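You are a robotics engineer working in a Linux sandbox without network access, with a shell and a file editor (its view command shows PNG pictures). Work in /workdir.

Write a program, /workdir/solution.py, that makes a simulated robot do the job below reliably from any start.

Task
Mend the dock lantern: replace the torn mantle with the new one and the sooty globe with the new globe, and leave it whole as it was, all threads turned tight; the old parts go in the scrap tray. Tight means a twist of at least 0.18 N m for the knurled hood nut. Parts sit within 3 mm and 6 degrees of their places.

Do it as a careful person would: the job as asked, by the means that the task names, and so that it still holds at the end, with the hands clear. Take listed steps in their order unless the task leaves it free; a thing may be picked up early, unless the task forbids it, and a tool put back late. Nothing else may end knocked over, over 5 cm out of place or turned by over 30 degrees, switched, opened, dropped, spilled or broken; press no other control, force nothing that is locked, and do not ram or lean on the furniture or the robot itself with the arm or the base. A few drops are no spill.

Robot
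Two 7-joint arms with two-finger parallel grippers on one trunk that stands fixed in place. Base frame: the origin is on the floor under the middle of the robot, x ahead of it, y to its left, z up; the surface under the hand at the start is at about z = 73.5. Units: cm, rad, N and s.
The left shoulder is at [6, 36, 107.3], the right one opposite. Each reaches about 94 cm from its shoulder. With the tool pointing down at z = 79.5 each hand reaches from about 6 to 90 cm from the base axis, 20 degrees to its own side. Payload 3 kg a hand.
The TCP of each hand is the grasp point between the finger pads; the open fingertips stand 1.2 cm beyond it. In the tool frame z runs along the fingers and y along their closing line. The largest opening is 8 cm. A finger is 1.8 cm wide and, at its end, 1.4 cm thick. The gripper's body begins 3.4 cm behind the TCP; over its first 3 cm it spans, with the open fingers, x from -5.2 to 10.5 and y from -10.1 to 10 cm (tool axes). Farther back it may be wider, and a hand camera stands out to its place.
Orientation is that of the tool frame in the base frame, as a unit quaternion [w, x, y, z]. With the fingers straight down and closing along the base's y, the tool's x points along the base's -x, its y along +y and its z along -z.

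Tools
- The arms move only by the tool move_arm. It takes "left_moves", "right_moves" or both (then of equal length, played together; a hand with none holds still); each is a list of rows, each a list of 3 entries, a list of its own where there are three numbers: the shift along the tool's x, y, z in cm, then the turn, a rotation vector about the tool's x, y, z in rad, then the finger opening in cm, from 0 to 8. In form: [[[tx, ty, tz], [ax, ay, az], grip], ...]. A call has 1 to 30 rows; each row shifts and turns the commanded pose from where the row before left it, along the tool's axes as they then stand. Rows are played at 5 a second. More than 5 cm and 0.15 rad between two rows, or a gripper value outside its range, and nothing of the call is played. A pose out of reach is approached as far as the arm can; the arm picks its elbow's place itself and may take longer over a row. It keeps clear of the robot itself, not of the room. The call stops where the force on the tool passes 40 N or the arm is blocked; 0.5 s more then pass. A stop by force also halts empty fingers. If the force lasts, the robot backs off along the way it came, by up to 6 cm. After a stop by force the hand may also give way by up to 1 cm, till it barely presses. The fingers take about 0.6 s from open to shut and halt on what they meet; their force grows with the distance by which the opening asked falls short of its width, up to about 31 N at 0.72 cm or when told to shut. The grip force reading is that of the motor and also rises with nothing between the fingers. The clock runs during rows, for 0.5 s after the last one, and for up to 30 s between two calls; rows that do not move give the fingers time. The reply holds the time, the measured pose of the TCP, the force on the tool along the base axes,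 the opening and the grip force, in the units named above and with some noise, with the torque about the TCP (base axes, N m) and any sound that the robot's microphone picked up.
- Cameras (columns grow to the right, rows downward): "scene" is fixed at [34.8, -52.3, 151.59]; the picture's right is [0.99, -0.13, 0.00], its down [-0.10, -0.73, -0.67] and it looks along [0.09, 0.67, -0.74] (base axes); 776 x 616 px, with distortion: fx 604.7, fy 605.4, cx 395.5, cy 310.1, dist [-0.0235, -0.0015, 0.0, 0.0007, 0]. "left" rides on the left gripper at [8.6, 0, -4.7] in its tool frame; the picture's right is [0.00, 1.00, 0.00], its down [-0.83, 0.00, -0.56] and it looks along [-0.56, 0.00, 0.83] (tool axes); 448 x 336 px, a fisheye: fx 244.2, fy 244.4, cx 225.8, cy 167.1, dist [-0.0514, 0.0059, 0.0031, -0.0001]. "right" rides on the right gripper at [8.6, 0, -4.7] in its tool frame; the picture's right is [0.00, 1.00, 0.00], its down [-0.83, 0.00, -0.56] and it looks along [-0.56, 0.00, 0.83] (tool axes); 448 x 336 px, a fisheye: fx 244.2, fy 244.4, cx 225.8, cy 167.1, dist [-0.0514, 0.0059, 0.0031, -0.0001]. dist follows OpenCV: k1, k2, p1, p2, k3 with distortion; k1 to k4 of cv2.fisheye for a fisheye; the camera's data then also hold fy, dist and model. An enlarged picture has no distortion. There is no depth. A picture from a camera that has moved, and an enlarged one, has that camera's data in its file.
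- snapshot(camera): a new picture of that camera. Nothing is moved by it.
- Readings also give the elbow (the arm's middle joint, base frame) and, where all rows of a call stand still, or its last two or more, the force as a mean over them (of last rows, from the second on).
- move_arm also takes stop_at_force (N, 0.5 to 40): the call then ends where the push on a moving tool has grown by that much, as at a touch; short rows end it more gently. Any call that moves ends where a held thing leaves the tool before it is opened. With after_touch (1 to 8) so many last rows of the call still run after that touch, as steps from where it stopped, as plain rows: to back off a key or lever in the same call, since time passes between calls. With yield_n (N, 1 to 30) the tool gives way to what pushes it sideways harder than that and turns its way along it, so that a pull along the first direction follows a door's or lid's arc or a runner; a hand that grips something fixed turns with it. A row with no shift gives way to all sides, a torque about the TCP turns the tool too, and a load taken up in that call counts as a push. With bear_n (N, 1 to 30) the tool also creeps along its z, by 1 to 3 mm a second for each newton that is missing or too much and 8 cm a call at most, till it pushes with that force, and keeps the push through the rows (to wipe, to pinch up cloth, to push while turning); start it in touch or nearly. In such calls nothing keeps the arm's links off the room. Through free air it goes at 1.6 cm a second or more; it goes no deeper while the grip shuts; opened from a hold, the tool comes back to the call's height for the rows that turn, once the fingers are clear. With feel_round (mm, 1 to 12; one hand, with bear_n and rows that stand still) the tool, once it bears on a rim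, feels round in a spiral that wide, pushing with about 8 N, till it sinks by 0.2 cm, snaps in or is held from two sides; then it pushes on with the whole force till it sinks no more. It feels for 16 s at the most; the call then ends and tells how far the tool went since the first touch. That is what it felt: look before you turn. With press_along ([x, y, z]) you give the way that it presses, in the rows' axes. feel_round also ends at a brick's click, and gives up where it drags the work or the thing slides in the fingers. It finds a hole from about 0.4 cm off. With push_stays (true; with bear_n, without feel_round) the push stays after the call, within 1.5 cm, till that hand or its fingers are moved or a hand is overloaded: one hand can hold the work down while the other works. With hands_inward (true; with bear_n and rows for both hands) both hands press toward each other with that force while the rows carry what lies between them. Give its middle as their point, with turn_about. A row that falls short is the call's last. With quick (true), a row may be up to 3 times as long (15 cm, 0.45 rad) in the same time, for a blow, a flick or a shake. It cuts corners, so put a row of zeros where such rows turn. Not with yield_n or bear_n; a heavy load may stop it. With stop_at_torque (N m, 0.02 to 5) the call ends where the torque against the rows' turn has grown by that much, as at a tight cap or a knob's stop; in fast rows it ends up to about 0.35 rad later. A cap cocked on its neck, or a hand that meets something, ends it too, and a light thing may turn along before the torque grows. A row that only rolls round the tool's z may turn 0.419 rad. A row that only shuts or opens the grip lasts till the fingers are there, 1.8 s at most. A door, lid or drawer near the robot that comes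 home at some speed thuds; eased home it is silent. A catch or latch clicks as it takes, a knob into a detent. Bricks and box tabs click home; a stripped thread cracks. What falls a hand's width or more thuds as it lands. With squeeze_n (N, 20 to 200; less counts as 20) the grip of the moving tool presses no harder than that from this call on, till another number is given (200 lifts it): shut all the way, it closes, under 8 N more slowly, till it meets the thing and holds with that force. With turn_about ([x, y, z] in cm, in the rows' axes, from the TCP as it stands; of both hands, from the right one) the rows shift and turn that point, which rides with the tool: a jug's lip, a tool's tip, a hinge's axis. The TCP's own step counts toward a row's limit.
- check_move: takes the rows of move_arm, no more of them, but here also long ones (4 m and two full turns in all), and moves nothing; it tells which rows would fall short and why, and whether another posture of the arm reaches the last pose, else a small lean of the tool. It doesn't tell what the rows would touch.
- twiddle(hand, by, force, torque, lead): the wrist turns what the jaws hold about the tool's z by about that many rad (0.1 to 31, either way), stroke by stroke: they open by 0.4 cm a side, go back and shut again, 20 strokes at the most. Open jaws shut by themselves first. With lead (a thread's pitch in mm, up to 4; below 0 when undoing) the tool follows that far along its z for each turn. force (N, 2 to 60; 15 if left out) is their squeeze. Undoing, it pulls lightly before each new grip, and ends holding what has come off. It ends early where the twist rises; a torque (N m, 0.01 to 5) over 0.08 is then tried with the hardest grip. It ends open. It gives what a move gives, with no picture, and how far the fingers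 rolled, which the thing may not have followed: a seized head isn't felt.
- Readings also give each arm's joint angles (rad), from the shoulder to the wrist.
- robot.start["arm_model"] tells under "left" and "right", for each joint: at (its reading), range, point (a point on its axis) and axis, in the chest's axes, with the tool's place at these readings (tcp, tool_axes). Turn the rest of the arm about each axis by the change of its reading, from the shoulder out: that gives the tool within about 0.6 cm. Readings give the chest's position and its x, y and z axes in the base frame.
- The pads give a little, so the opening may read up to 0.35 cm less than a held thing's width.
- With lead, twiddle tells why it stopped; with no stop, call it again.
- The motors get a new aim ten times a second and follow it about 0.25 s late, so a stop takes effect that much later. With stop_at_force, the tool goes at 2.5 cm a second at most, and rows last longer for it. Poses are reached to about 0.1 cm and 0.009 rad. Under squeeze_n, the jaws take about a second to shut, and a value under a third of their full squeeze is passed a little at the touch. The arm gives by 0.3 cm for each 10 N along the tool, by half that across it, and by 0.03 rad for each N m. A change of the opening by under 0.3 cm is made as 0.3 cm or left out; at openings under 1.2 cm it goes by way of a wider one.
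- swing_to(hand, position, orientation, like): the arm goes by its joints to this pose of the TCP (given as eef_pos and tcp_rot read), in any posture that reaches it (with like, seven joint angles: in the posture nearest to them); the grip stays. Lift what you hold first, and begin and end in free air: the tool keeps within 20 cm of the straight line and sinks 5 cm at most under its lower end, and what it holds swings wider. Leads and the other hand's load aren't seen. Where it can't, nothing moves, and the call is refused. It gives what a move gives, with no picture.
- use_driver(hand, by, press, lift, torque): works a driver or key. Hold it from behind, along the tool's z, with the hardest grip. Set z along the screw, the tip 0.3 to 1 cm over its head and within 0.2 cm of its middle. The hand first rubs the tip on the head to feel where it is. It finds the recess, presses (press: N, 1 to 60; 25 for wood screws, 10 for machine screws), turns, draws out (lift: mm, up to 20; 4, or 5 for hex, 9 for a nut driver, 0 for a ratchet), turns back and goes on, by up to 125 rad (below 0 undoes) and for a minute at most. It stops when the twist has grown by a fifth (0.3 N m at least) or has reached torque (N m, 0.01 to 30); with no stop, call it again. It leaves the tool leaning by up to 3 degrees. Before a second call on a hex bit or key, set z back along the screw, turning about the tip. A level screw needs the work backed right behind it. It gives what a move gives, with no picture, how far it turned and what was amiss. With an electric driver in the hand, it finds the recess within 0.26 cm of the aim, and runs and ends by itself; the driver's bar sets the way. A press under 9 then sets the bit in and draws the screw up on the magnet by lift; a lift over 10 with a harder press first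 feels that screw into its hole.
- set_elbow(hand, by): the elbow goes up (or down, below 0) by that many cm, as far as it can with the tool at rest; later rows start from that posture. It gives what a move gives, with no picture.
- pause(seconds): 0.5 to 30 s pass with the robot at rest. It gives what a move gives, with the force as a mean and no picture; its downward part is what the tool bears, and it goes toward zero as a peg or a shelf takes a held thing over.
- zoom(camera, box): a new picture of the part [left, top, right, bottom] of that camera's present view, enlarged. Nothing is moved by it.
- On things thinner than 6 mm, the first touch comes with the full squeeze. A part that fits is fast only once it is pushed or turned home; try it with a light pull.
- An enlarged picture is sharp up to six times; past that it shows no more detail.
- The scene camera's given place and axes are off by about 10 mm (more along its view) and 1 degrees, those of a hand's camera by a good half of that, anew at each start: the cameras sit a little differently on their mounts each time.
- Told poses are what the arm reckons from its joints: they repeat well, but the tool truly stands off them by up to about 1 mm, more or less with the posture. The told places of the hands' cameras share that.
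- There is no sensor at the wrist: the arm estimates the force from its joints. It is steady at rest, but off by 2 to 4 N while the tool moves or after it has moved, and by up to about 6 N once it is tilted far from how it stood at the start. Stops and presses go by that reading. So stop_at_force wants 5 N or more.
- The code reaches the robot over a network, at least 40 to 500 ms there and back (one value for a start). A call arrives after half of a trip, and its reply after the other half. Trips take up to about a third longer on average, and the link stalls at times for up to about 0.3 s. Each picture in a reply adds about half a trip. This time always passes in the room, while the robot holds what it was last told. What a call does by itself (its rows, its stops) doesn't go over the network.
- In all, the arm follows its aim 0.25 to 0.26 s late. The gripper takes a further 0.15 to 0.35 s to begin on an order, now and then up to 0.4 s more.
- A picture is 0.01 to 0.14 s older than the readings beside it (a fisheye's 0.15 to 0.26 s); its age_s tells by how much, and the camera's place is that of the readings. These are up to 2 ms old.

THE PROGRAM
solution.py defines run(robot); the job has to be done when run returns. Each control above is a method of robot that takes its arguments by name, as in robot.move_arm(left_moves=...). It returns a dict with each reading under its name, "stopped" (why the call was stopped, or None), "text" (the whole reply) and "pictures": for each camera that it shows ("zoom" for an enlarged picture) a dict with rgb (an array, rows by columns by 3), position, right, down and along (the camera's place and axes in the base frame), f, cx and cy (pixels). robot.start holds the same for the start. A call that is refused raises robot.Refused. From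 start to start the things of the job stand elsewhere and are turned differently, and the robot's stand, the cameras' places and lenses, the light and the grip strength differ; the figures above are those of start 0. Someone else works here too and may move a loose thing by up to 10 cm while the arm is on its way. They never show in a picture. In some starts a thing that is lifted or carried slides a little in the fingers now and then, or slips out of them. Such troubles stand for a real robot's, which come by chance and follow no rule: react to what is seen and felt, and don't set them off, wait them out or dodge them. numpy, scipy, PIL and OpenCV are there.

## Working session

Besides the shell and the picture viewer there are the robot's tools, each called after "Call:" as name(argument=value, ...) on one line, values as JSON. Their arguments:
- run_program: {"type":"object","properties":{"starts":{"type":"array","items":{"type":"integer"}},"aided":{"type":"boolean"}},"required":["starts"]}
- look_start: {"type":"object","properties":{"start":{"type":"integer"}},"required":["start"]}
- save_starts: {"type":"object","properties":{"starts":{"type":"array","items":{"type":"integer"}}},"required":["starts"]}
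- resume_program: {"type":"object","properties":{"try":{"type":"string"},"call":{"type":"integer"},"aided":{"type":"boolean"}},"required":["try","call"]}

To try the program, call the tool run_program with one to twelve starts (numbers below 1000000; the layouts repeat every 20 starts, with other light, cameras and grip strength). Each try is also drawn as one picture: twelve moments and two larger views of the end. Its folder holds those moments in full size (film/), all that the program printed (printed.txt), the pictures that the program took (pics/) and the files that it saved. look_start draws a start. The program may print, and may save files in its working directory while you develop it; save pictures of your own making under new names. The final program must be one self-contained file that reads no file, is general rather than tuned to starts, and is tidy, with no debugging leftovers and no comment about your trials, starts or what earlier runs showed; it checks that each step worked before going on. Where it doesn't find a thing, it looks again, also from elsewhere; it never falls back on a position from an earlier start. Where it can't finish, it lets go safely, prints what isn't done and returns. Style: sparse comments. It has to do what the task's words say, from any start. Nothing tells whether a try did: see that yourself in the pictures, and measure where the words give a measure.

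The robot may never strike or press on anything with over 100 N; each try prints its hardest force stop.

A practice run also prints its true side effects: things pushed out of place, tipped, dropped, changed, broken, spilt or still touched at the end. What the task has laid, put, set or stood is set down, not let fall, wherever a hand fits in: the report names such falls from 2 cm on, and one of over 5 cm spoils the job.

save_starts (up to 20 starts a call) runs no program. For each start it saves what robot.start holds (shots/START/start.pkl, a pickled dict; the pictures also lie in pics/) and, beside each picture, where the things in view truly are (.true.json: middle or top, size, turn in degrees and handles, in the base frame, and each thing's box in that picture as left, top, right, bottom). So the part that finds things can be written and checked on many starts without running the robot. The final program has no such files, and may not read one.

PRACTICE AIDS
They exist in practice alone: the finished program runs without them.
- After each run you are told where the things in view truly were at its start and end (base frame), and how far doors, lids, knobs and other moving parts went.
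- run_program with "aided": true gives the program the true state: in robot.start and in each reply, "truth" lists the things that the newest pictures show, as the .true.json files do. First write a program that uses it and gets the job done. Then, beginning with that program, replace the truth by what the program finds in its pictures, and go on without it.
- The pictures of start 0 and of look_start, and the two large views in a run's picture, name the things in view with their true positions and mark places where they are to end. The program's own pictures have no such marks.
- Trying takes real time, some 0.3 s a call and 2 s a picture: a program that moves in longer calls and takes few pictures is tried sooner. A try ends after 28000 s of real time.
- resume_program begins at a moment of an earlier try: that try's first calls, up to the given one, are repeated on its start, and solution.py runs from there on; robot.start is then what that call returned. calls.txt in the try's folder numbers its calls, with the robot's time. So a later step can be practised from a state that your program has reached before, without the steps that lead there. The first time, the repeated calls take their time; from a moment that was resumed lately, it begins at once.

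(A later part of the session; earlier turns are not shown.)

View /workdir/runs/017_start0/film.png

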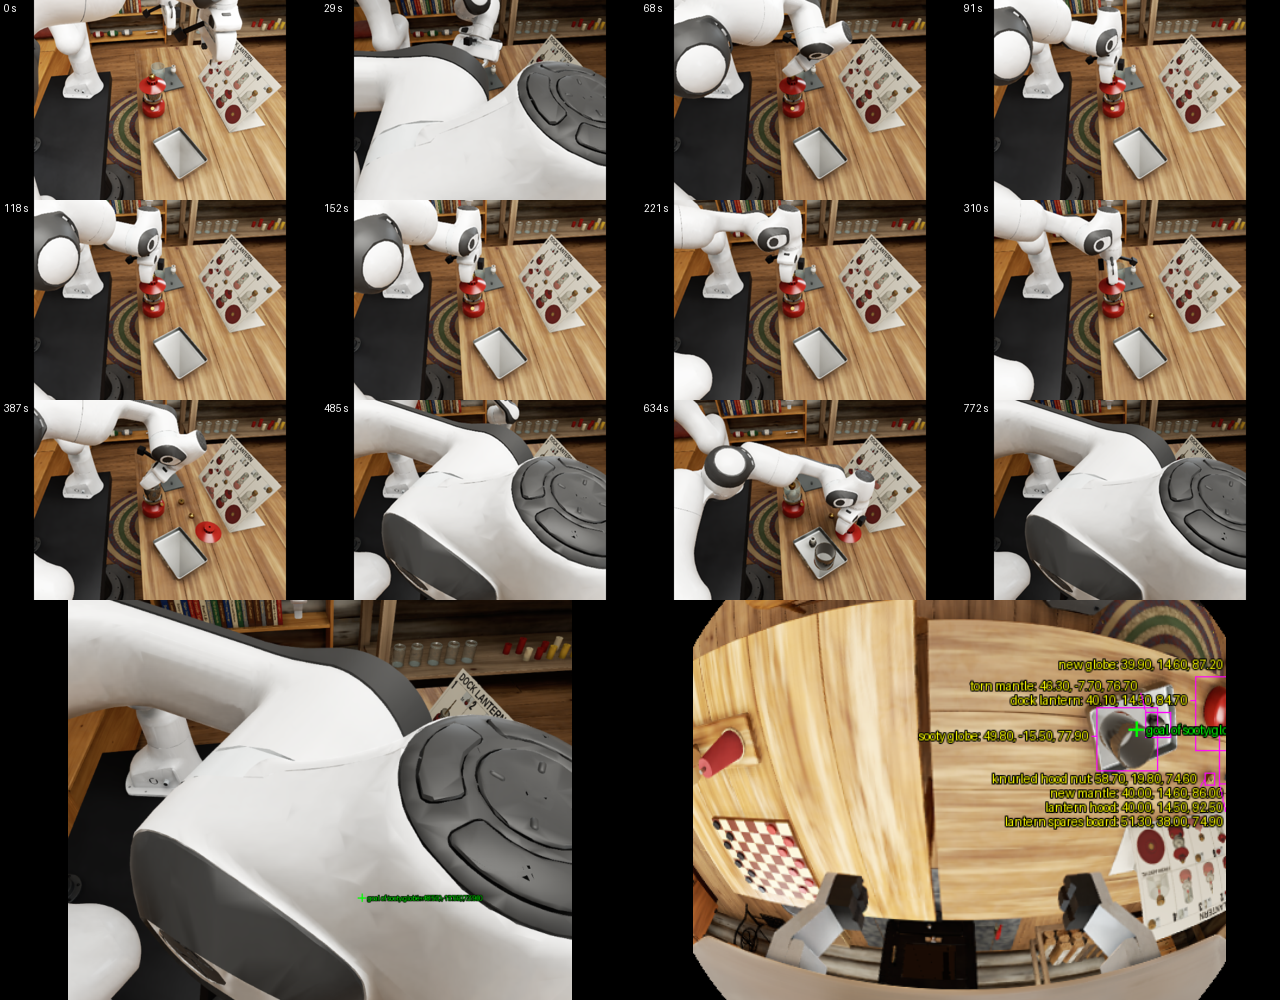

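```bash
cd /workdir && cut -c1-230 runs/017_start3/log.txt | grep -v 'twist -0.42'; cut -c1-230 runs/017_start12/log.txt
```

```text
   3.0 #4 v1 lantern [54.58 11.39 84.7 ] tilt 0.0 ERR [ 0.58 -0.11  0.  ] (true tilt 0)
   3.0 #4 v1 scrap tray [ 53.64 -15.51  73.5 ] tilt 0.0 ERR [ 0.74 -0.71 -1.5 ] (true tilt 0)
   3.0 #4 v1 spares board [55.62 36.39 73.5 ] tilt 0.0
   3.0 #4 v1 leaflet [88.24 22.93 73.5 ] tilt 0.0
  26.0 #16 v7 calib left [ 0.67  0.18 -0.79] [54.   11.51 84.68] tilt 0.0 ERR [-0.    0.01 -0.02] (true tilt 0) q0.84
  26.0 #16 v7  find new globe [55.62 36.39 74.4 ]
  32.9 #20 v9   inspect new globe [52.68 41.06 78.27] tilt 0.0 ERR [ 0.08  0.06 -0.13] (true tilt 0) q0.81
  32.9 #20 v9  find new mantle [55.62 36.39 74.4 ]
  41.5 #24 v11   inspect new mantle [44.17 27.38 74.92] tilt 101.1 ERR [ 0.07  0.08 -0.08] (true tilt 99) q0.90
  64.3 #36 v17 calib right [-0.23  0.31  0.24] [54.03 11.54 84.72] tilt 0.0 ERR [0.03 0.04 0.02] (true tilt 0) q0.73
  64.3 #36 v17 MOVE hood nut park
  67.5 #38 v18   lantern moved [-0.03  0.    0.  ] [0.81 0.81] q0.81
 206.2 #98 v18     twiddle  [53.99 11.49 97.47] -10.123 it has come off its thread and is still held
 209.0 #101 v19   hold hood nut w 2.7 d [-0.1   0.02  0.04] [-0.1   0.98  0.  ] q0.75  1.0 ERR [0.08 0.09 0.07] (true tilt 0)
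 215.2 #105 v20   hold hood nut w 2.7 d [-0.08  0.02  0.05] [ 0.02  0.06 -0.  ] q0.72  0.2 ERR [0.11 0.01 0.16] (true tilt 1)
 219.2 #107 v20     touch [68.68 -3.13 75.1 ] [-3.4, 2.0, -1.1] d): the force on the tool changed by as mu
 220.3 #108 v20  let go hood nut [68.85 -3.11 74.69] tilt 0.4 ERR [ 0.15 -0.01  0.09] (true tilt 0) hd 21 lean 0 [ 0.09  1.04  0.5   1.44 -0.59  0.83 -2.71]
 223.2 #111 v21   inspect hood nut [68.76 -3.12 74.61] tilt 0.0 ERR [ 0.06 -0.02  0.01] (true tilt 0) q0.78
 223.2 #111 v21 MOVE hood park
 228.6 #114 v22   lantern moved [ 0.09 -0.04  0.  ] [0.71 0.71 0.58] q0.71
 240.8 #123 v22  closed hood 4.75 44.0 hd 0 lean 0 [ 0.24  0.62  0.64  1.66 -0.43  1.01 -2.12]
 244.6 #125 v23   hold hood w 4.77 d [0.04 0.02 0.02] [-0.12  0.41  0.  ] q0.77  0.4 ERR [ 0.05 -0.01  0.03] (true tilt 0)
 251.4 #129 v24   hold hood w 4.77 d [ 0. -0. -0.] [-0.   -0.01 -0.  ] q0.83  0.1 ERR [ 0.   -0.05 -0.  ] (true tilt 0)
 255.5 #131 v24     touch [ 71.33 -13.18  77.05] [-3.0, 1.0, -1.7] d): the force on the tool changed by as mu
 256.6 #132 v24  let go hood [ 71.31 -13.19  75.61] tilt 0.3 ERR [0.01 0.11 0.01] (true tilt 0) hd -0 lean 1 [-0.04  0.93  0.44  1.55 -0.5   0.79 -2.53]
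 259.5 #135 v25   inspect hood [ 71.34 -13.33  75.58] tilt 0.0 ERR [ 0.04 -0.03 -0.02] (true tilt 0) q0.83
 259.5 #135 v25 MOVE burner head park
 266.0 #139 v26   lantern moved [-0.02 -0.01 -0.  ] [0.81 0.81 0.5 ] q0.81
 278.5 #148 v26  closed burner head 3.06 44.3 hd 30 lean 40 [ 0.44  0.49  0.27  1.96 -1.56  0.2  -1.54]
 280.6 #149 v26     touch [54.06 11.49 94.13] [-0.8, 0.8, -0.9] ): the held thing left the tool; the comma
 280.6 #149 v26 !! Trying again, as the burner head slipped out.
 281.8 #150 v26  let go burner head [54.07 11.49 92.91] tilt 0.3 ERR [ 0.07 -0.01  2.61] (true tilt 0) hd 30 lean 40 [ 0.41  0.44  0.3   1.99 -1.45  0.21 -1.66]
 290.5 #153 v27  on rod burner head True [54.06 11.49 90.3 ] tilt 0.0 ERR [ 0.06 -0.01 -0.  ] (true tilt 0) [0.95 0.95 0.24] q0.95
 293.0 #155 v28   lantern moved [ 0.03  0.   -0.  ] [0.71 0.71 0.63] q0.71
 304.5 #163 v28  closed burner head 3.1 44.6 hd -50 lean 40 [ 0.7   0.7   0.31  1.51 -0.9   1.33 -0.9 ]
 308.7 #165 v29   hold burner head w 3.1 d [ 0.04  0.03 -0.01] [-0.03 -0.08 -0.  ] q0.81  0.1 ERR [-0.01 -0.    0.04] (true tilt 0)
 322.0 #170 v30   hold burner head w 3.1 d [ 0.    0.01 -0.05] [ 0.01  0.31 -0.  ] q0.89  0.4 ERR [ 0.06 -0.01 -0.05] (true tilt 0)
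 326.0 #172 v30     touch [63.97  3.69 75.72] [-1.7, 1.4, -0.1] d): the force on the tool changed by as mu
 327.2 #173 v30  let go burner head [64.    3.58 74.54] tilt 0.1 ERR [ 0.1  -0.02 -0.06] (true tilt 0) hd 90 lean 40 [0.26 0.91 0.34 1.68 0.95 0.44 1.15]
 330.1 #176 v31   inspect burner head [64.01  3.61 74.56] tilt 0.0 ERR [ 0.11  0.01 -0.04] (true tilt 0) q0.89
 330.1 #176 v31 MOVE sooty globe scrap
 333.9 #179 v32   lantern moved [ 0.04  0.04 -0.  ] [0.79 0.79 0.79] q0.79
 349.5 #191 v32  closed sooty globe 0.46 44.4 hd 110 lean 45 [0.29 0.49 0.42 1.99 0.97 0.69 1.1 ]
 352.3 #192 v32     touch [50.49  9.98 96.53] [-3.1, 1.1, -1.4] d): the held thing left the tool; the comm
 352.3 #192 v32 !! Trying again, as the sooty globe slipped out.
 353.4 #193 v32  let go sooty globe [54.14 11.46 93.1 ] tilt 0.2 ERR [ 0.14 -0.04  5.9 ] (true tilt 0) hd 110 lean 45 [0.29 0.37 0.41 2.   0.94 0.77 1.19]
 361.2 #196 v33  on rod sooty globe True [54.13 11.53 87.22] tilt 0.0 ERR [0.13 0.03 0.02] (true tilt 0) [0.9  0.9  0.54] q0.90
 363.1 #198 v34   lantern moved [-0.04  0.02 -0.  ] [0.76 0.76 0.74] q0.76
 376.5 #208 v34  closed sooty globe 0.42 43.9 hd 160 lean 45 [0.29 0.81 0.38 1.4  0.36 1.46 0.85]
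 383.0 #210 v35   hold sooty globe w 0.42 d [-0.   -0.08 -0.1 ] [-0.15 -0.02 -0.  ] q0.77  0.3 ERR [ 0.04  0.03 -0.08] (true tilt 0)
 386.9 #213 v36   tray [ 52.52 -14.64  73.5 ] tilt 0.0 ERR [-0.38  0.16 -1.5 ] (true tilt 0) q0.95
 389.7 #215 v37   hold sooty globe w 0.42 d [-0.02 -0.01  0.02] [-0.04  0.12  0.  ] q0.85  0.2 ERR [0.04 0.07 0.01] (true tilt 0)
 393.7 #217 v37     touch [ 51.65 -22.33  81.43] [-2.0, 1.3, -1.5] d): the force on the tool changed by as mu
 394.8 #218 v37  let go sooty globe [ 53.36 -18.87  77.88] tilt 0.2 ERR [ 0.06  0.03 -0.02] (true tilt 0) hd 151 lean 45 [-0.09  0.59  0.22  1.99  0.35  1.25  0.43]
 398.1 #221 v38   inspect sooty globe [ 53.37 -18.87  77.88] tilt 0.0 ERR [ 0.07  0.03 -0.02] (true tilt 0) q0.89
 400.6 #223 v39   tray [ 52.78 -14.63  73.5 ] tilt 0.0 ERR [-0.12  0.17 -1.5 ] (true tilt 0) q0.94
 400.6 #223 v39 MOVE torn mantle scrap
 404.0 #225 v40   lantern moved [ 0.08 -0.05 -0.  ] [0.79 0.79 0.77] q0.79
 414.2 #230 v40  closed torn mantle 2.15 17.1 hd 130 lean 52 [0.26 0.76 0.4  1.61 0.72 1.09 1.01]
 420.7 #232 v41   hold torn mantle w 2.15 d [-0.01  0.02  0.01] [-0.26 -0.18 -0.  ] q0.89  0.3 ERR [ 0.05  0.05 -0.02] (true tilt 0)
 423.8 #234 v42   tray [ 52.77 -14.67  73.5 ] tilt 0.0 ERR [-0.13  0.13 -1.5 ] (true tilt 0) q0.95
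 431.8 #237 v43   hold torn mantle w 2.15 d [ 0.   -0.01 -0.06] [-0.08 -0.   -0.  ] q0.87  0.1 ERR [ 0.01  0.04 -0.  ] (true tilt 0)
 435.6 #239 v43     touch [ 51.94 -10.22  79.84] [-2.9, 0.3, -0.8] ): the force on the tool changed by as muc
 436.7 #240 v43  let go torn mantle [ 51.96 -10.42  76.77] tilt 0.5 ERR [ 0.06 -0.02  0.07] (true tilt 0) hd -69 lean 52 [ 0.42  0.68  0.36  1.96 -1.07  1.33 -0.44]
 440.1 #243 v44   inspect torn mantle [ 51.92 -10.42  76.73] tilt 0.0 ERR [ 0.02 -0.02  0.03] (true tilt 0) q0.95
 442.6 #245 v45   tray [ 53.12 -15.03  73.5 ] tilt 0.0 ERR [ 0.12 -0.23 -1.5 ] (true tilt 0) q0.92
 447.1 #246 v45 MOVE new mantle fit_on
 452.0 #248 v46   inspect new mantle [44.17 27.38 74.95] tilt 99.5 ERR [ 0.07  0.08 -0.05] (true tilt 99) q0.82
 456.7 #251 v47   inspect new mantle [44.23 27.36 74.92] tilt 99.6 ERR [ 0.13  0.06 -0.08] (true tilt 99) q0.78
 465.4 #257 v47  closed new mantle 1.99 17.0 hd -174 lean 18 [-1.35 -0.99  2.13  2.65  2.12  0.57 -0.95]
 468.3 #259 v48   hold new mantle w 1.99 d [ 0. -0. -0.] [0. 0. 0.] q0.34  99.6 ERR [-0.38 -0.03 -0.15] (true tilt 87)
 476.3 #263 v49   hold new mantle w 1.99 d [ 0. -0. -0.] [0. 0. 0.] q0.29  0.1 ERR [-0.05 -0.02  0.46] (true tilt 13)
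 479.7 #265 v49     touch [68.41 19.55 79.16] [7.3, -2.5, 2.2] : the force on the tool changed by as much
 480.6 #266 v49  let go new mantle [68.41 18.89 76.93] tilt 0.1 ERR [0.01 0.59 0.53] (true tilt 1) hd -90 lean 81 [-2.56 -1.23  2.33  1.63  2.07  1.99  0.63]
 484.1 #269 v50   inspect new mantle [68.4  18.28 76.33] tilt 0.0 ERR [-0.   -0.02  0.03] (true tilt 0) q0.92
 486.4 #271 v51   inspect new mantle [68.37 18.26 76.33] tilt 0.0 ERR [-0.03 -0.04  0.03] (true tilt 0) q0.76
 490.8 #274 v52   inspect new mantle [68.4  18.29 76.33] tilt 0.0 ERR [-0.   -0.01  0.03] (true tilt 0) q0.78
 501.5 #282 v52  closed new mantle 2.07 16.9 hd -100 lean 52 [-2.3  -1.22  2.1   1.64  1.81  1.74  0.68]
 504.4 #284 v53   hold new mantle w 2.07 d [0.01 0.04 0.07] [ 0.07 -0.52  0.  ] q0.85  0.5 ERR [ 0.01 -0.03  0.08] (true tilt 0)
 507.1 #286 v54   hold new mantle w 2.07 d [ 0.   -0.   -0.05] [-0.08  0.3   0.  ] q0.84  0.5 ERR [-0.07  0.02  0.02] (true tilt 1)
 507.1 #287 v55   lantern moved [-0.13 -0.03 -0.  ] [0.74 0.72 0.84] q0.84
 525.5 #297 v55     touch [54.25 11.69 89.07] [3.6, 0.4, 1.2] ): the force on the tool changed by as muc
 526.5 #298 v55  let go new mantle [54.12 11.51 86.  ] tilt 0.2 ERR [0.02 0.11 0.  ] (true tilt 0) hd -120 lean 52 [-1.88 -0.98  1.89  2.01  1.53  1.88  0.47]
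 530.9 #301 v56  on rod new mantle True [54.04 11.47 86.07] tilt 0.0 ERR [-0.06  0.07  0.07] (true tilt 0) [0.68 0.68 0.24] q0.68
 530.9 #301 v56 MOVE new globe fit_on
 534.4 #303 v57   inspect new globe [52.65 40.99 78.3 ] tilt 0.0 ERR [ 0.05 -0.01 -0.1 ] (true tilt 0) q0.94
 538.2 #306 v58   inspect new globe [52.64 41.03 78.33] tilt 0.0 ERR [ 0.04  0.03 -0.07] (true tilt 0) q0.93
 549.0 #316 v58  closed new globe 0.47 44.0 hd -170 lean 45 [-2.24 -1.2   1.97  1.76  0.85  1.82 -0.5 ]
 552.0 #318 v59   hold new globe w 0.46 d [-0.1  -0.06 -0.05] [-0.3  -0.04 -0.  ] q0.91  0.6 ERR [-0.01 -0.   -0.07] (true tilt 1)
 556.1 #320 v60   hold new globe w 0.46 d [ 0.   -0.01 -0.  ] [-0.19  0.08  0.  ] q0.81  0.1 ERR [-0.04 -0.   -0.1 ] (true tilt 0)
 556.1 #321 v61   lantern moved [ 0.08 -0.03 -0.  ] [0.6  0.6  0.82] q0.82
 571.4 #329 v61     touch [57.79 10.27 90.66] [2.3, -0.2, 1.7] : the force on the tool changed by as much
 572.5 #330 v61  let go new globe [54.1  11.39 87.11] tilt 0.1 ERR [-0.   -0.01 -0.09] (true tilt 0) hd -109 lean 45 [-1.81 -1.01  1.82  1.98  1.61  1.77  0.69]
 576.0 #333 v62  on rod new globe True [54.12 11.44 87.22] tilt 0.0 ERR [0.02 0.04 0.02] (true tilt 0) [0.79 0.79 0.62] q0.79
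 580.0 #334 v62 MOVE burner head fit_on
 584.7 #336 v63   inspect burner head [64.02  3.57 74.56] tilt 0.0 ERR [ 0.12 -0.03 -0.04] (true tilt 0) q0.90
 588.0 #339 v64   inspect burner head [64.    3.55 74.55] tilt 0.0 ERR [ 0.1  -0.05 -0.05] (true tilt 0) q0.89
 597.1 #347 v64  closed burner head 2.93 43.8 hd 80 lean 40 [0.18 0.93 0.46 1.72 0.99 0.26 1.21]
 600.1 #349 v65   hold burner head w 2.93 d [ 0.05  0.03 -0.02] [-0.08  0.07  0.  ] q0.91  0.1 ERR [ 0.05  0.   -0.01] (true tilt 0)
 602.7 #351 v66   hold burner head w 2.91 d [-0.01  0.   -0.36] [-0.11 -0.28 -0.  ] q0.90  0.7 ERR [-0.01  0.04  0.02] (true tilt 1)
 602.7 #352 v67   lantern moved [-0.02  0.07 -0.  ] [0.77 0.77 0.82] q0.82
 616.7 #360 v67     touch [54.06 11.61 91.8 ] [-3.1, 0.7, 0.2] d): the force on the tool changed by as mu
 617.8 #361 v67  let go burner head [54.1  11.55 90.28] tilt 0.3 ERR [ 0.1   0.05 -0.02] (true tilt 0) hd 100 lean 40 [0.26 0.53 0.49 1.92 0.79 0.54 1.4 ]
 620.9 #364 v68  on rod burner head True [54.1  11.51 90.3 ] tilt 0.0 ERR [ 0.1   0.01 -0.  ] (true tilt 0) [ 0.95  0.95 -0.04] q0.95
 620.9 #364 v68 MOVE hood fit_on
 624.1 #366 v69   inspect hood [ 71.35 -13.27  75.63] tilt 0.0 ERR [0.05 0.03 0.03] (true tilt 0) q0.87
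 628.0 #369 v70   inspect hood [ 71.3  -13.34  75.59] tilt 0.0 ERR [ 0.   -0.04 -0.01] (true tilt 0) q0.81
 639.3 #379 v70  closed hood 4.77 43.7 hd 120 lean 0 [ 0.33  0.86  0.01  1.58 -0.01  0.71  1.39]
 642.3 #381 v71   hold hood w 4.77 d [0.03 0.03 0.01] [ 0.01  0.34 -0.  ] q0.77  0.3 ERR [ 0.04 -0.02  0.01] (true tilt 0)
 646.9 #384 v72   hold hood w 4.77 d [ 0.01 -0.   -0.01] [-0.03 -0.07 -0.  ] q0.75  0.4 ERR [0.11 0.07 0.06] (true tilt 1)
 646.9 #385 v73   lantern moved [-0.04  0.03 -0.  ] [0.78 0.78 0.66] q0.78
 658.3 #392 v73     touch [54.02 11.48 93.96] [-1.7, 1.9, 0.0] ): the force on the tool changed by as muc
 659.2 #393 v73  let go hood [54.07 11.5  92.54] tilt 0.1 ERR [0.07 0.   0.04] (true tilt 0) hd 170 lean 0 [ 0.56  0.54  0.26  1.68 -0.16  0.95  1.05]
 662.2 #396 v74  on rod hood True [54.06 11.53 92.52] tilt 0.0 ERR [0.06 0.03 0.02] (true tilt 0) [0.78 0.78 0.15] q0.78
 662.2 #396 v74 MOVE hood nut screw_on
 665.9 #399 v75   inspect hood nut [68.76 -3.12 74.57] tilt 0.0 ERR [ 0.06 -0.02 -0.03] (true tilt 0) q0.87
 669.3 #402 v76   inspect hood nut [68.77 -3.09 74.61] tilt 0.0 ERR [0.07 0.01 0.01] (true tilt 0) q0.78
 677.6 #408 v76  closed hood nut 2.7 44.2 hd 140 lean 0 [ 0.42  0.95  0.07  1.48 -0.09  0.72  1.23]
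 680.6 #410 v77   hold hood nut w 2.7 d [-0.07  0.03  0.06] [-0.02  0.72  0.  ] q0.73  0.7 ERR [-0.    0.06  0.13] (true tilt 0)
 690.6 #414 v78   hold hood nut w 2.7 d [-0.08  0.01  0.05] [ 0.03  0.23 -0.  ] q0.77  0.1 ERR [0.12 0.04 0.07] (true tilt 1)
 690.6 #415 v79   lantern moved [ 0.02 -0.03  0.  ] [0.79 0.79 0.74] q0.79
 699.4 #422 v79     touch [54.02 11.45 97.28] [-0.9, 0.6, 0.0] ): the force on the tool changed by as muc
 702.0 #423 v79     move_arm wriggle [53.99 11.47 96.97]  None
 703.0 #424 v79     touch [53.99 11.47 96.97] [-0.7, 1.6, 1.0] ): the force on the tool changed by as muc
 707.8 #426 v79    twist 0.42 4.18 False [54.18 11.44 96.89] [0.7, -1.5, 11.3] [0.11, -0.43, -0.07] 44.0 
 723.7 #435 v79    twist 0.42 4.17 True [54.07 11.52 96.81] [-1.6, 0.7, -0.1] [-0.18, -0.17, 0.15] 43.6 ([54.1, 11.5, 96.3], 44.0, -90.0)
 733.7 #442 v79    twist 0.10 1.00 False [54.05 11.56 96.77] [-2.0, -0.7, 12.8] [-0.16, -0.06, -0.05] 43.9 ([54.1, 11.5, 96.3], 347.0, -90.0)
 745.4 #450 v79    twist 0.42 4.19 False [54.13 11.5  96.74] [-5.8, -2.9, 11.5] [-0.26, -0.07, -0.09] 44.0 
 756.6 #456 v79    twist 0.42 4.18 False [54.19 11.46 96.63] [-2.3, -2.1, 11.3] [-0.27, -0.11, 0.07] 43.8 
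 769.5 #464 v79    twist 0.42 4.17 False [54.16 11.5  96.55] [-2.8, -1.4, 10.0] [-0.28, -0.19, 0.01] 43.7 
 780.9 #470 v79    twist 0.42 4.18 False [54.12 11.51 96.5 ] [-2.8, 0.5, 11.6] [-0.3, -0.23, -0.06] 44.0 
 795.2 #478 v79    twist 0.42 4.17 False [54.14 11.51 96.4 ] [-4.4, -3.2, 9.0] [-0.16, -0.02, 0.09] 43.9 
 808.4 #484 v79    twist 0.42 4.17 False [54.12 11.53 96.34] [-2.1, -0.7, 10.5] [-0.07, -0.18, 0.06] 43.7 
 819.1 #491 v79    twist 0.42 3.55 True [54.11 11.57 96.26] [-2.1, 1.1, -1.3] [-0.19, -0.16, 0.17] 43.6 ([54.1, 11.5, 95.7], 137.0, -86.0)
 827.6 #498 v79    twist 0.10 0.02 True [54.09 11.53 96.24] [-0.7, 0.2, -1.3] [-0.08, -0.12, -0.02] 43.9 ([54.1, 11.5, 95.7], 137.0, -86.0)
 831.4 #501 v79    twist 0.05 0.48 False [54.26 11.57 96.02] [-0.2, -1.6, 11.8] [-0.19, -0.11, 0.46] 44.2 ([54.1, 11.5, 95.7], 136.0, -86.0)
 840.3 #510 v79    twist 0.10 0.02 True [54.09 11.53 96.09] [-2.0, 0.3, -2.6] [-0.17, -0.24, 0.0] 43.9 ([54.1, 11.5, 95.7], 136.0, -86.0)
 844.1 #513 v79    twist 0.05 0.49 False [54.24 11.56 95.85] [-0.4, -1.7, 14.3] [-0.46, 0.04, 0.25] 44.2 ([54.1, 11.5, 95.7], 132.0, -86.0)
 845.9 #514 v79  let go hood nut [54.37 11.53 95.47] tilt 1.1 ERR [ 0.27  0.03 -0.23] (true tilt 0) hd 1 lean 0 [ 0.26  0.59  0.63  1.65 -0.4   1.03 -2.14]
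 848.9 #517 v80   lantern moved [0.03 0.03 0.  ] [0.58 0.58 0.34] q0.58
 848.9 #518 v81  on rod hood nut True [54.11 11.53 95.72] tilt 0.0 ERR [0.01 0.03 0.02] (true tilt 0) [0.7  0.69 0.22] q0.70
 854.9 #519 v81 !! The lantern is mended.
   4.2 #4 v1 lantern [51.92  7.78 84.7 ] tilt 0.0 ERR [-0.08 -1.42  0.  ] (true tilt 0)
   4.2 #4 v1 scrap tray [ 61.52 -17.79  73.5 ] tilt 0.0 ERR [ 0.52 -2.19 -1.5 ] (true tilt 0)
   4.2 #4 v1 spares board [57.6  36.62 73.5 ] tilt 0.0
   4.2 #4 v1 leaflet [89.31 18.36 73.5 ] tilt 0.0
  70.0 #38 v19 !! Stopped, as the left camera could not be lined up on the lantern. Not done: finding the things; taking the nut off; taking the hood off; taking the burner head off; scrapping the sooty globe; scrapping the torn m
```

```bash
cd /workdir && cut -c1-230 runs/017_start5/log.txt | grep -v 'twist -0.42' | tail -n 100; cut -c1-230 runs/017_start1/log.txt | tail -n 32
```

```text
 428.7 #202 v38   tray [ 49.61 -19.92  73.5 ] tilt 0.0 ERR [ 0.21 -0.22 -1.5 ] (true tilt 0) q0.90
 431.9 #204 v39   hold torn mantle w 2.11 d [ 0.   0.  -0.1] [-0.02 -0.1  -0.  ] q0.89  0.2 ERR [ 0.02 -0.09 -0.03] (true tilt 1)
 436.4 #206 v39     touch [ 48.89 -15.48  79.79] [-1.4, -0.1, 1.7] d): the force on the tool changed by as mu
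 437.7 #207 v39  let go torn mantle [ 48.91 -15.7   76.68] tilt 0.2 ERR [ 0.01 -0.1  -0.02] (true tilt 0) hd -80 lean 53 [ 0.45  0.59  0.26  2.09 -0.95  1.29 -0.36]
 441.6 #210 v40   inspect torn mantle [ 48.97 -15.73  76.73] tilt 0.0 ERR [ 0.07 -0.13  0.03] (true tilt 0) q0.96
 444.5 #212 v41   tray [ 49.26 -19.74  73.5 ] tilt 0.0 ERR [-0.14 -0.04 -1.5 ] (true tilt 0) q0.93
 448.9 #213 v41 MOVE new mantle fit_on
 452.6 #215 v42   inspect new mantle [52.79 25.96 77.23] tilt 0.0 ERR [-0.01 -0.04  0.03] (true tilt 0) q0.78
 457.4 #218 v43   inspect new mantle [52.79 25.96 77.26] tilt 0.0 ERR [-0.01 -0.04  0.06] (true tilt 0) q0.80
 468.6 #226 v43  closed new mantle 2.11 17.0 hd 130 lean 52 [ 0.26  0.72  0.13  1.8  -0.46  1.51 -0.24]
 471.8 #228 v44   hold new mantle w 2.11 d [0.   0.   0.05] [-0.36 -0.36 -0.  ] q0.84  0.5 ERR [ 0.03 -0.06  0.05] (true tilt 1)
 475.1 #230 v45   hold new mantle w 2.11 d [ 0.   -0.01  0.01] [-0.16 -0.13 -0.  ] q0.84  0.2 ERR [ 0.01 -0.02  0.08] (true tilt 0)
 475.1 #231 v46   lantern moved [-0.12  0.07  0.  ] [0.65 0.65 0.57] q0.65
 494.7 #239 v46     touch [39.2  12.12 89.11] [1.1, -1.5, 2.9] ): the force on the tool changed by as muc
 495.8 #240 v46  let go new mantle [39.07 12.26 86.11] tilt 0.2 ERR [ 0.07 -0.04  0.11] (true tilt 0) hd 141 lean 53 [ 0.41  0.45  0.25  2.   -0.12  1.63  0.05]
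 499.9 #243 v47  on rod new mantle True [39.   12.23 86.07] tilt 0.0 ERR [-0.   -0.07  0.07] (true tilt 0) [0.69 0.69 0.32] q0.69
 499.9 #243 v47 MOVE new globe fit_on
 506.4 #247 v48   inspect new globe [51.41 43.57 77.96] tilt 8.1 ERR [ 0.01 -0.03 -0.04] (true tilt 8) q0.91
 510.8 #250 v49   inspect new globe [51.4  43.57 77.98] tilt 8.1 ERR [-0.   -0.03 -0.02] (true tilt 8) q0.91
 520.1 #257 v49  closed new globe 0.48 36.2 hd 146 lean 39 [ 0.02  0.46 -0.03  2.14 -0.27  1.19 -0.38]
 523.2 #259 v50   hold new globe w 0.48 d [ 0.02 -0.13 -0.02] [-0.68 -0.18 -0.  ] q0.84  9.0 ERR [ 0.07 -0.01 -0.03] (true tilt 9)
 529.1 #262 v51   hold new globe w 0.48 d [ 0.01 -0.01  0.  ] [-0.27  0.11  0.  ] q0.77  0.3 ERR [-0.01 -0.01 -0.04] (true tilt 0)
 529.1 #263 v52   lantern moved [ 0.06 -0.03 -0.  ] [0.56 0.56 0.64] q0.64
 544.8 #270 v52     touch [37.33  8.8  90.67] [2.0, 0.1, 3.6] : the force on the tool changed by as much
 546.2 #271 v52  let go new globe [39.11 12.23 87.2 ] tilt 0.3 ERR [0.11 0.03 0.  ] (true tilt 0) hd 151 lean 45 [0.41 0.34 0.28 2.08 0.02 1.51 0.17]
 550.0 #274 v53  on rod new globe True [39.05 12.2  87.22] tilt 0.0 ERR [ 0.05 -0.    0.02] (true tilt 0) [0.69 0.48 0.48] q0.69
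 553.8 #275 v53 MOVE burner head fit_on
 558.7 #277 v54   inspect burner head [62.27 -6.49 74.51] tilt 0.0 ERR [ 0.07 -0.09 -0.09] (true tilt 0) q0.92
 562.6 #280 v55   inspect burner head [62.27 -6.48 74.52] tilt 0.0 ERR [ 0.07 -0.08 -0.08] (true tilt 0) q0.89
 567.7 #283 v55  closed burner head 3.11 36.5 hd -70 lean 40 [ 0.46  0.89  0.21  1.59 -0.96  1.14 -0.67]
 570.8 #285 v56   hold burner head w 3.11 d [0.02 0.01 0.06] [-0.04 -0.12 -0.  ] q0.89  0.1 ERR [ 0.04 -0.07 -0.06] (true tilt 0)
 578.4 #289 v57   hold burner head w 3.11 d [-0.01  0.01  0.02] [-0.   -0.05 -0.  ] q0.87  0.2 ERR [ 0.05 -0.07 -0.03] (true tilt 0)
 578.4 #290 v58   lantern moved [ 0.03 -0.08 -0.  ] [0.81 0.81 0.88] q0.88
 597.8 #301 v58     touch [39.2  12.12 91.37] [-0.5, 2.3, 0.8] d): the force on the tool changed by as mu
 599.1 #302 v58  let go burner head [39.16 12.12 90.28] tilt 0.1 ERR [ 0.06 -0.08 -0.02] (true tilt 0) hd -20 lean 40 [ 0.66  0.39  0.49  2.08 -1.13  1.02 -0.9 ]
 602.8 #305 v59  on rod burner head True [39.08 12.12 90.29] tilt 0.0 ERR [-0.02 -0.08 -0.01] (true tilt 0) [0.94 0.94 0.06] q0.94
 602.8 #305 v59 MOVE hood fit_on
 607.6 #308 v60   inspect hood [57.63  7.04 75.56] tilt 0.0 ERR [ 0.03 -0.06 -0.04] (true tilt 0) q0.84
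 612.0 #311 v61   inspect hood [57.62  7.   75.56] tilt 0.0 ERR [ 0.02 -0.1  -0.04] (true tilt 0) q0.84
 624.5 #320 v61  closed hood 4.7 36.2 hd 0 lean 0 [ 0.27  0.89  0.47  1.66 -0.56  0.73 -2.12]
 627.6 #322 v62   hold hood w 4.7 d [-0.01  0.02  0.01] [ 0.08  0.12 -0.  ] q0.82  0.1 ERR [ 0.02 -0.07 -0.01] (true tilt 0)
 634.6 #326 v63   hold hood w 4.7 d [-0.01  0.    0.  ] [ 0.02  0.1  -0.  ] q0.79  0.3 ERR [ 0.05 -0.07 -0.06] (true tilt 0)
 634.6 #327 v64   lantern moved [ 0.01 -0.01 -0.  ] [0.53 0.53 0.66] q0.66
 650.8 #337 v64     touch [39.02 12.21 94.6 ] [-2.9, -0.1, -1.5] ): the force on the tool changed by as muc
 652.1 #338 v64  let go hood [39.06 12.16 93.21] tilt 0.2 ERR [-0.04 -0.04  0.11] (true tilt 3) hd -40 lean 0 [ 0.34  0.32  0.66  2.07 -0.27  0.83 -1.3 ]
 655.3 #341 v65  on rod hood False [39.09 12.14 93.08] tilt 2.9 ERR [-0.01 -0.06 -0.02] (true tilt 3) [0.8  0.8  0.52] q0.80
 655.3 #341 v65 !! Trying again, as the hood does not sit in its place.
 661.5 #344 v66   inspect hood [39.11 12.13 93.11] tilt 2.9 ERR [ 0.01 -0.07  0.01] (true tilt 3) q0.73
 665.5 #347 v67   inspect hood [39.09 12.14 93.09] tilt 2.9 ERR [-0.01 -0.06 -0.01] (true tilt 3) q0.72
 678.8 #357 v67  closed hood 4.75 35.9 hd 10 lean 3 [ 0.29  0.34  0.72  2.06 -0.37  0.85 -2.08]
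 682.3 #359 v68   hold hood w 4.75 d [ 0.02  0.01 -0.02] [ 0.05  0.42 -0.  ] q0.77  3.3 ERR [ 0.09 -0.11 -0.03] (true tilt 3)
 685.1 #361 v69   hold hood w 4.75 d [ 0. -0.  0.] [-0.04 -0.08 -0.  ] q0.82  0.1 ERR [ 0.   -0.07  0.04] (true tilt 0)
 685.1 #362 v70   lantern moved [0.   0.02 0.  ] [0.51 0.51 0.61] q0.61
 698.7 #370 v70     touch [39.1  12.09 94.67] [-2.2, 0.9, 0.0] ): the force on the tool changed by as muc
 699.9 #371 v70  let go hood [39.11 12.09 93.26] tilt 0.1 ERR [ 0.01 -0.11  0.16] (true tilt 3) hd 40 lean 0 [ 0.24  0.36  0.76  2.06 -0.33  0.86 -2.65]
 703.1 #374 v71  on rod hood False [39.08 12.13 93.05] tilt 2.8 ERR [-0.02 -0.07 -0.05] (true tilt 3) [0.76 0.76 0.43] q0.76
 703.1 #374 v71 !! Trying again, as the hood does not sit in its place.
 711.2 #377 v72   inspect hood [39.09 12.13 93.07] tilt 3.2 ERR [-0.01 -0.07 -0.03] (true tilt 3) q0.76
 715.6 #380 v73   inspect hood [39.08 12.16 93.04] tilt 3.2 ERR [-0.02 -0.04 -0.06] (true tilt 3) q0.73
 729.1 #390 v73  closed hood 4.8 36.7 hd -90 lean 3 [ 0.44  0.3   0.56  2.08 -0.29  0.81 -0.39]
 732.6 #392 v74   hold hood w 4.8 d [-0.01  0.02  0.03] [ 0.26  0.08 -0.  ] q0.73  3.0 ERR [ 0.08 -0.02  0.02] (true tilt 3)
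 734.8 #394 v75   hold hood w 4.8 d [-0. -0. -0.] [ 0.09  0.02 -0.  ] q0.73  0.4 ERR [ 0.1  -0.07 -0.05] (true tilt 0)
 734.8 #395 v76   lantern moved [-0.02  0.04 -0.  ] [0.76 0.76 0.58] q0.76
 753.8 #406 v76     touch [39.12 12.13 93.8 ] [-1.5, -0.1, 0.8] d): the force on the tool changed by as mu
 754.9 #407 v76  let go hood [39.11 12.14 92.5 ] tilt 0.2 ERR [ 0.01 -0.06 -0.  ] (true tilt 0) hd -90 lean 1 [ 0.42  0.32  0.57  2.08 -0.23  0.8  -0.45]
 758.1 #410 v77  on rod hood True [39.07 12.17 92.52] tilt 0.0 ERR [-0.03 -0.03  0.02] (true tilt 0) [0.79 0.79 0.18] q0.79
 758.1 #410 v77 MOVE hood nut screw_on
 762.4 #413 v78   inspect hood nut [46.   -1.37 74.58] tilt 0.0 ERR [-0.   -0.07 -0.02] (true tilt 0) q0.74
 767.7 #416 v79   inspect hood nut [46.01 -1.37 74.6 ] tilt 0.0 ERR [ 0.01 -0.07  0.  ] (true tilt 0) q0.76
 779.9 #425 v79  closed hood nut 2.72 35.8 hd -100 lean 0 [ 0.39  0.59  0.27  2.23 -0.43  0.36 -0.38]
 783.0 #427 v80   hold hood nut w 2.72 d [-0.02  0.01  0.04] [-0.    0.78  0.  ] q0.72  0.8 ERR [-0.01 -0.1   0.06] (true tilt 0)
 789.9 #430 v81   hold hood nut w 2.72 d [-0.04  0.01  0.03] [ 0.04  0.06 -0.  ] q0.78  0.2 ERR [ 0.07 -0.02  0.07] (true tilt 1)
 789.9 #431 v82   lantern moved [ 0.07 -0.02 -0.  ] [0.79 0.79 0.7 ] q0.79
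 802.9 #440 v82     touch [39.07 12.13 96.95] [-0.6, 0.3, 1.9] ): the force on the tool changed by as muc
 807.8 #442 v82    twist 0.42 4.18 False [39.12 12.14 96.87] [-2.5, -1.8, 11.8] [0.36, -0.3, 0.22] 35.9 
 820.7 #449 v82    twist 0.42 4.18 False [39.15 12.13 96.86] [-2.7, 0.6, 12.0] [-0.16, -0.18, 0.03] 35.9 
 832.8 #455 v82    twist 0.42 4.18 False [39.13 12.16 96.72] [-4.2, -2.5, 12.1] [-0.46, -0.21, 0.0] 35.7 
 848.4 #462 v82    twist 0.42 4.18 False [39.1  12.18 96.65] [-4.7, -2.6, 12.1] [-0.14, -0.09, -0.11] 36.1 
 859.5 #470 v82    twist 0.42 0.37 True [39.1  12.18 96.62] [-1.5, 0.3, 0.9] [0.08, -0.16, 0.04] 36.2 ([39.1, 12.3, 96.1], 43.0, -99.0)
 868.9 #477 v82    twist 0.10 1.00 False [39.13 12.18 96.64] [-4.1, -2.9, 12.8] [-0.29, 0.01, 0.15] 35.9 ([39.1, 12.3, 96.1], 345.0, -99.0)
 883.7 #485 v82    twist 0.42 4.18 False [39.12 12.19 96.55] [-3.4, -2.7, 9.9] [-0.07, -0.22, -0.1] 35.8 
 896.7 #491 v82    twist 0.42 4.18 False [39.21 12.16 96.5 ] [-2.0, -1.6, 11.1] [-0.03, -0.15, -0.11] 36.5 
 905.1 #497 v82    twist 0.42 0.24 True [39.08 12.19 96.45] [-1.1, -0.8, -0.1] [0.15, -0.18, -0.02] 35.4 ([39.1, 12.3, 95.9], 211.0, -99.0)
 915.6 #506 v82    twist 0.10 0.29 True [39.17 12.2  96.47] [-0.9, -0.2, 1.7] [0.01, -0.29, 0.13] 35.8 ([39.1, 12.3, 95.9], 195.0, -99.0)
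 920.0 #509 v82    twist 0.05 0.49 False [39.18 12.18 96.46] [-3.3, -2.4, 10.1] [-0.01, 0.07, 0.15] 36.0 ([39.1, 12.3, 95.9], 168.0, -99.0)
 930.4 #516 v82    twist 0.10 1.00 False [39.16 12.19 96.38] [-3.5, -2.6, 13.1] [-0.05, 0.0, 0.12] 36.5 ([39.1, 12.3, 95.9], 110.0, -99.0)
 939.6 #522 v82    twist 0.42 1.83 True [39.13 12.21 96.39] [0.8, 0.6, 0.3] [0.21, -0.2, 0.12] 36.3 ([39.1, 12.3, 95.9], 6.0, -99.0)
 947.3 #528 v82    twist 0.10 0.19 True [39.12 12.19 96.42] [-1.6, 0.6, 2.2] [-0.05, -0.03, -0.05] 35.8 ([39.1, 12.3, 95.9], 355.0, -99.0)
 951.7 #531 v82    twist 0.05 0.50 False [39.12 12.21 96.41] [-2.8, -3.4, 10.9] [0.06, -0.02, 0.17] 35.8 ([39.1, 12.3, 95.8], 326.0, -99.0)
 961.8 #538 v82    twist 0.10 1.00 False [39.13 12.18 96.37] [-0.7, 0.7, 11.8] [-0.14, 0.05, -0.07] 35.6 ([39.1, 12.3, 95.8], 271.0, -99.0)
 975.4 #545 v82    twist 0.42 4.18 False [39.17 12.21 96.31] [-3.7, -1.5, 10.6] [-0.11, -0.08, 0.07] 36.2 
 986.2 #553 v82    twist 0.42 0.17 True [39.15 12.21 96.31] [-0.4, -0.7, 0.8] [0.06, 0.05, 0.12] 35.3 ([39.1, 12.3, 95.7], 23.0, -99.0)
 994.1 #559 v82    twist 0.10 0.45 True [39.17 12.19 96.29] [-0.3, 0.3, 0.9] [0.13, -0.04, 0.05] 36.7 ([39.1, 12.3, 95.7], 357.0, -99.0)
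 998.4 #562 v82    twist 0.05 0.50 False [39.17 12.2  96.28] [-2.3, -4.0, 14.1] [0.02, -0.09, -0.01] 36.2 ([39.1, 12.3, 95.7], 329.0, -99.0)
1010.9 #571 v82    twist 0.10 0.58 True [39.1 12.2 96.2] [-1.0, 1.1, -0.1] [0.02, -0.25, -0.09] 36.4 ([39.1, 12.3, 95.7], 299.0, -99.0)
1015.2 #574 v82    twist 0.05 0.49 False [39.15 12.23 96.18] [-1.8, -3.2, 10.8] [-0.1, -0.1, 0.49] 36.2 ([39.1, 12.3, 95.7], 275.0, -99.0)
1017.0 #575 v82  let go hood nut [39.23 12.17 95.73] tilt 1.5 ERR [ 0.13 -0.13  0.03] (true tilt 0) hd -22 lean 1 [ 0.36  0.29  0.63  2.05 -0.24  0.86 -1.63]
1020.3 #578 v83   lantern moved [0.  0.1 0. ] [0.57 0.57 0.38] q0.57
1020.3 #579 v84  on rod hood nut True [39.13 12.24 95.72] tilt 0.0 ERR [ 0.03 -0.06  0.02] (true tilt 0) [0.74 0.27 0.04] q0.74
1026.4 #580 v84 !! The lantern is mended.
 335.0 #185 v35  let go sooty globe [ 63.41 -31.31  77.85] tilt 0.1 ERR [ 0.01 -0.11 -0.05] (true tilt 0) hd -89 lean 44 [ 0.34  0.72 -0.09  1.75 -0.79  1.09 -0.78]
 338.3 #188 v36   inspect sooty globe [ 63.39 -31.32  77.85] tilt 0.0 ERR [-0.01 -0.12 -0.05] (true tilt 0) q0.83
 340.9 #190 v37   tray [ 64.26 -27.12  73.5 ] tilt 0.0 ERR [-0.14 -0.32 -1.5 ] (true tilt 0) q0.93
 340.9 #190 v37 MOVE torn mantle scrap
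 345.6 #192 v38   lantern moved [ 0.03 -0.02 -0.  ] [0.82 0.82 0.8 ] q0.82
 363.4 #204 v38  closed torn mantle 2.07 19.0 hd -1 lean 52 [ 0.52  0.28  0.25  2.32 -1.86  0.66 -0.72]
 370.0 #206 v39   hold torn mantle w 2.07 d [-0.02 -0.03  0.02] [-0.3   0.23  0.  ] q0.87  0.3 ERR [ 0.04 -0.02  0.01] (true tilt 0)
 374.6 #209 v40   tray [ 64.34 -27.09  73.5 ] tilt 0.0 ERR [-0.06 -0.29 -1.5 ] (true tilt 0) q0.95
 378.7 #211 v41   hold torn mantle w 2.07 d [ 0.   -0.01 -0.09] [-0.09 -0.03 -0.  ] q0.84  0.2 ERR [ 0.06 -0.06 -0.12] (true tilt 0)
 382.8 #213 v41     touch [ 65.15 -22.67  79.75] [-0.1, 0.3, 4.0] d): the force on the tool changed by as mu
 384.0 #214 v41  let go torn mantle [ 65.15 -22.77  76.65] tilt 0.2 ERR [ 0.05 -0.07 -0.05] (true tilt 0) hd -100 lean 51 [ 0.52  0.89 -0.12  1.51 -0.62  1.38 -0.65]
 387.6 #217 v42   inspect torn mantle [ 65.1  -22.79  76.71] tilt 0.0 ERR [ 0.   -0.09  0.01] (true tilt 0) q0.95
 390.2 #219 v43   tray [ 64.76 -26.9   73.5 ] tilt 0.0 ERR [ 0.36 -0.1  -1.5 ] (true tilt 0) q0.92
 394.2 #220 v43 MOVE new mantle fit_on
 398.6 #222 v44   inspect new mantle [73.19 16.1  74.83] tilt 100.1 ERR [-0.11  0.   -0.17] (true tilt 99) q0.87
 403.4 #225 v45   inspect new mantle [73.19 16.06 74.87] tilt 100.0 ERR [-0.11 -0.04 -0.13] (true tilt 99) q0.80
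 416.2 #235 v45  closed new mantle 2.0 19.7 hd 170 lean 0 [ 0.33  1.   -0.06  1.37  0.08  0.77  0.06]
 419.2 #237 v46   hold new mantle w 2.0 d [-0.02  0.06 -0.14] [ 0.8  -0.33  0.  ] q0.75  99.7 ERR [-0.    0.04 -0.11] (true tilt 99)
 419.2 #237 v46 !! Trying again, as there is no room to put the new mantle.
 432.3 #239 v46 !! Trying again, as there is no room to put the new mantle.
 434.4 #240 v46 !! Trying again, as there is no room to put the new mantle.
 436.4 #241 v46 !! Trying again, as there is no room to put the new mantle.
 438.5 #242 v46 !! Trying again, as there is no room to put the new mantle.
 440.5 #243 v46 !! Trying again, as there is no room to put the new mantle.
 442.6 #244 v46 !! Trying again, as there is no room to put the new mantle.
 444.7 #245 v46 !! Trying again, as there is no room to put the new mantle.
 446.8 #246 v46 !! Trying again, as there is no room to put the new mantle.
 448.1 #247 v46 !! Trying again, as there is no room to put the new mantle.
 449.3 #248 v46 !! Trying again, as there is no room to put the new mantle.
 450.6 #249 v46 !! Trying again, as there is no room to put the new mantle.
 451.9 #250 v46 !! Stopped, as the new mantle could not be moved. Not done: fitting the new mantle; fitting the new globe; clearing the left hand away; putting the burner head back; putting the hood back; screwing the nut on; maki
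 452.9 #251 v46 !! The left hand stays where it is, as there is no room to put the new mantle.
```

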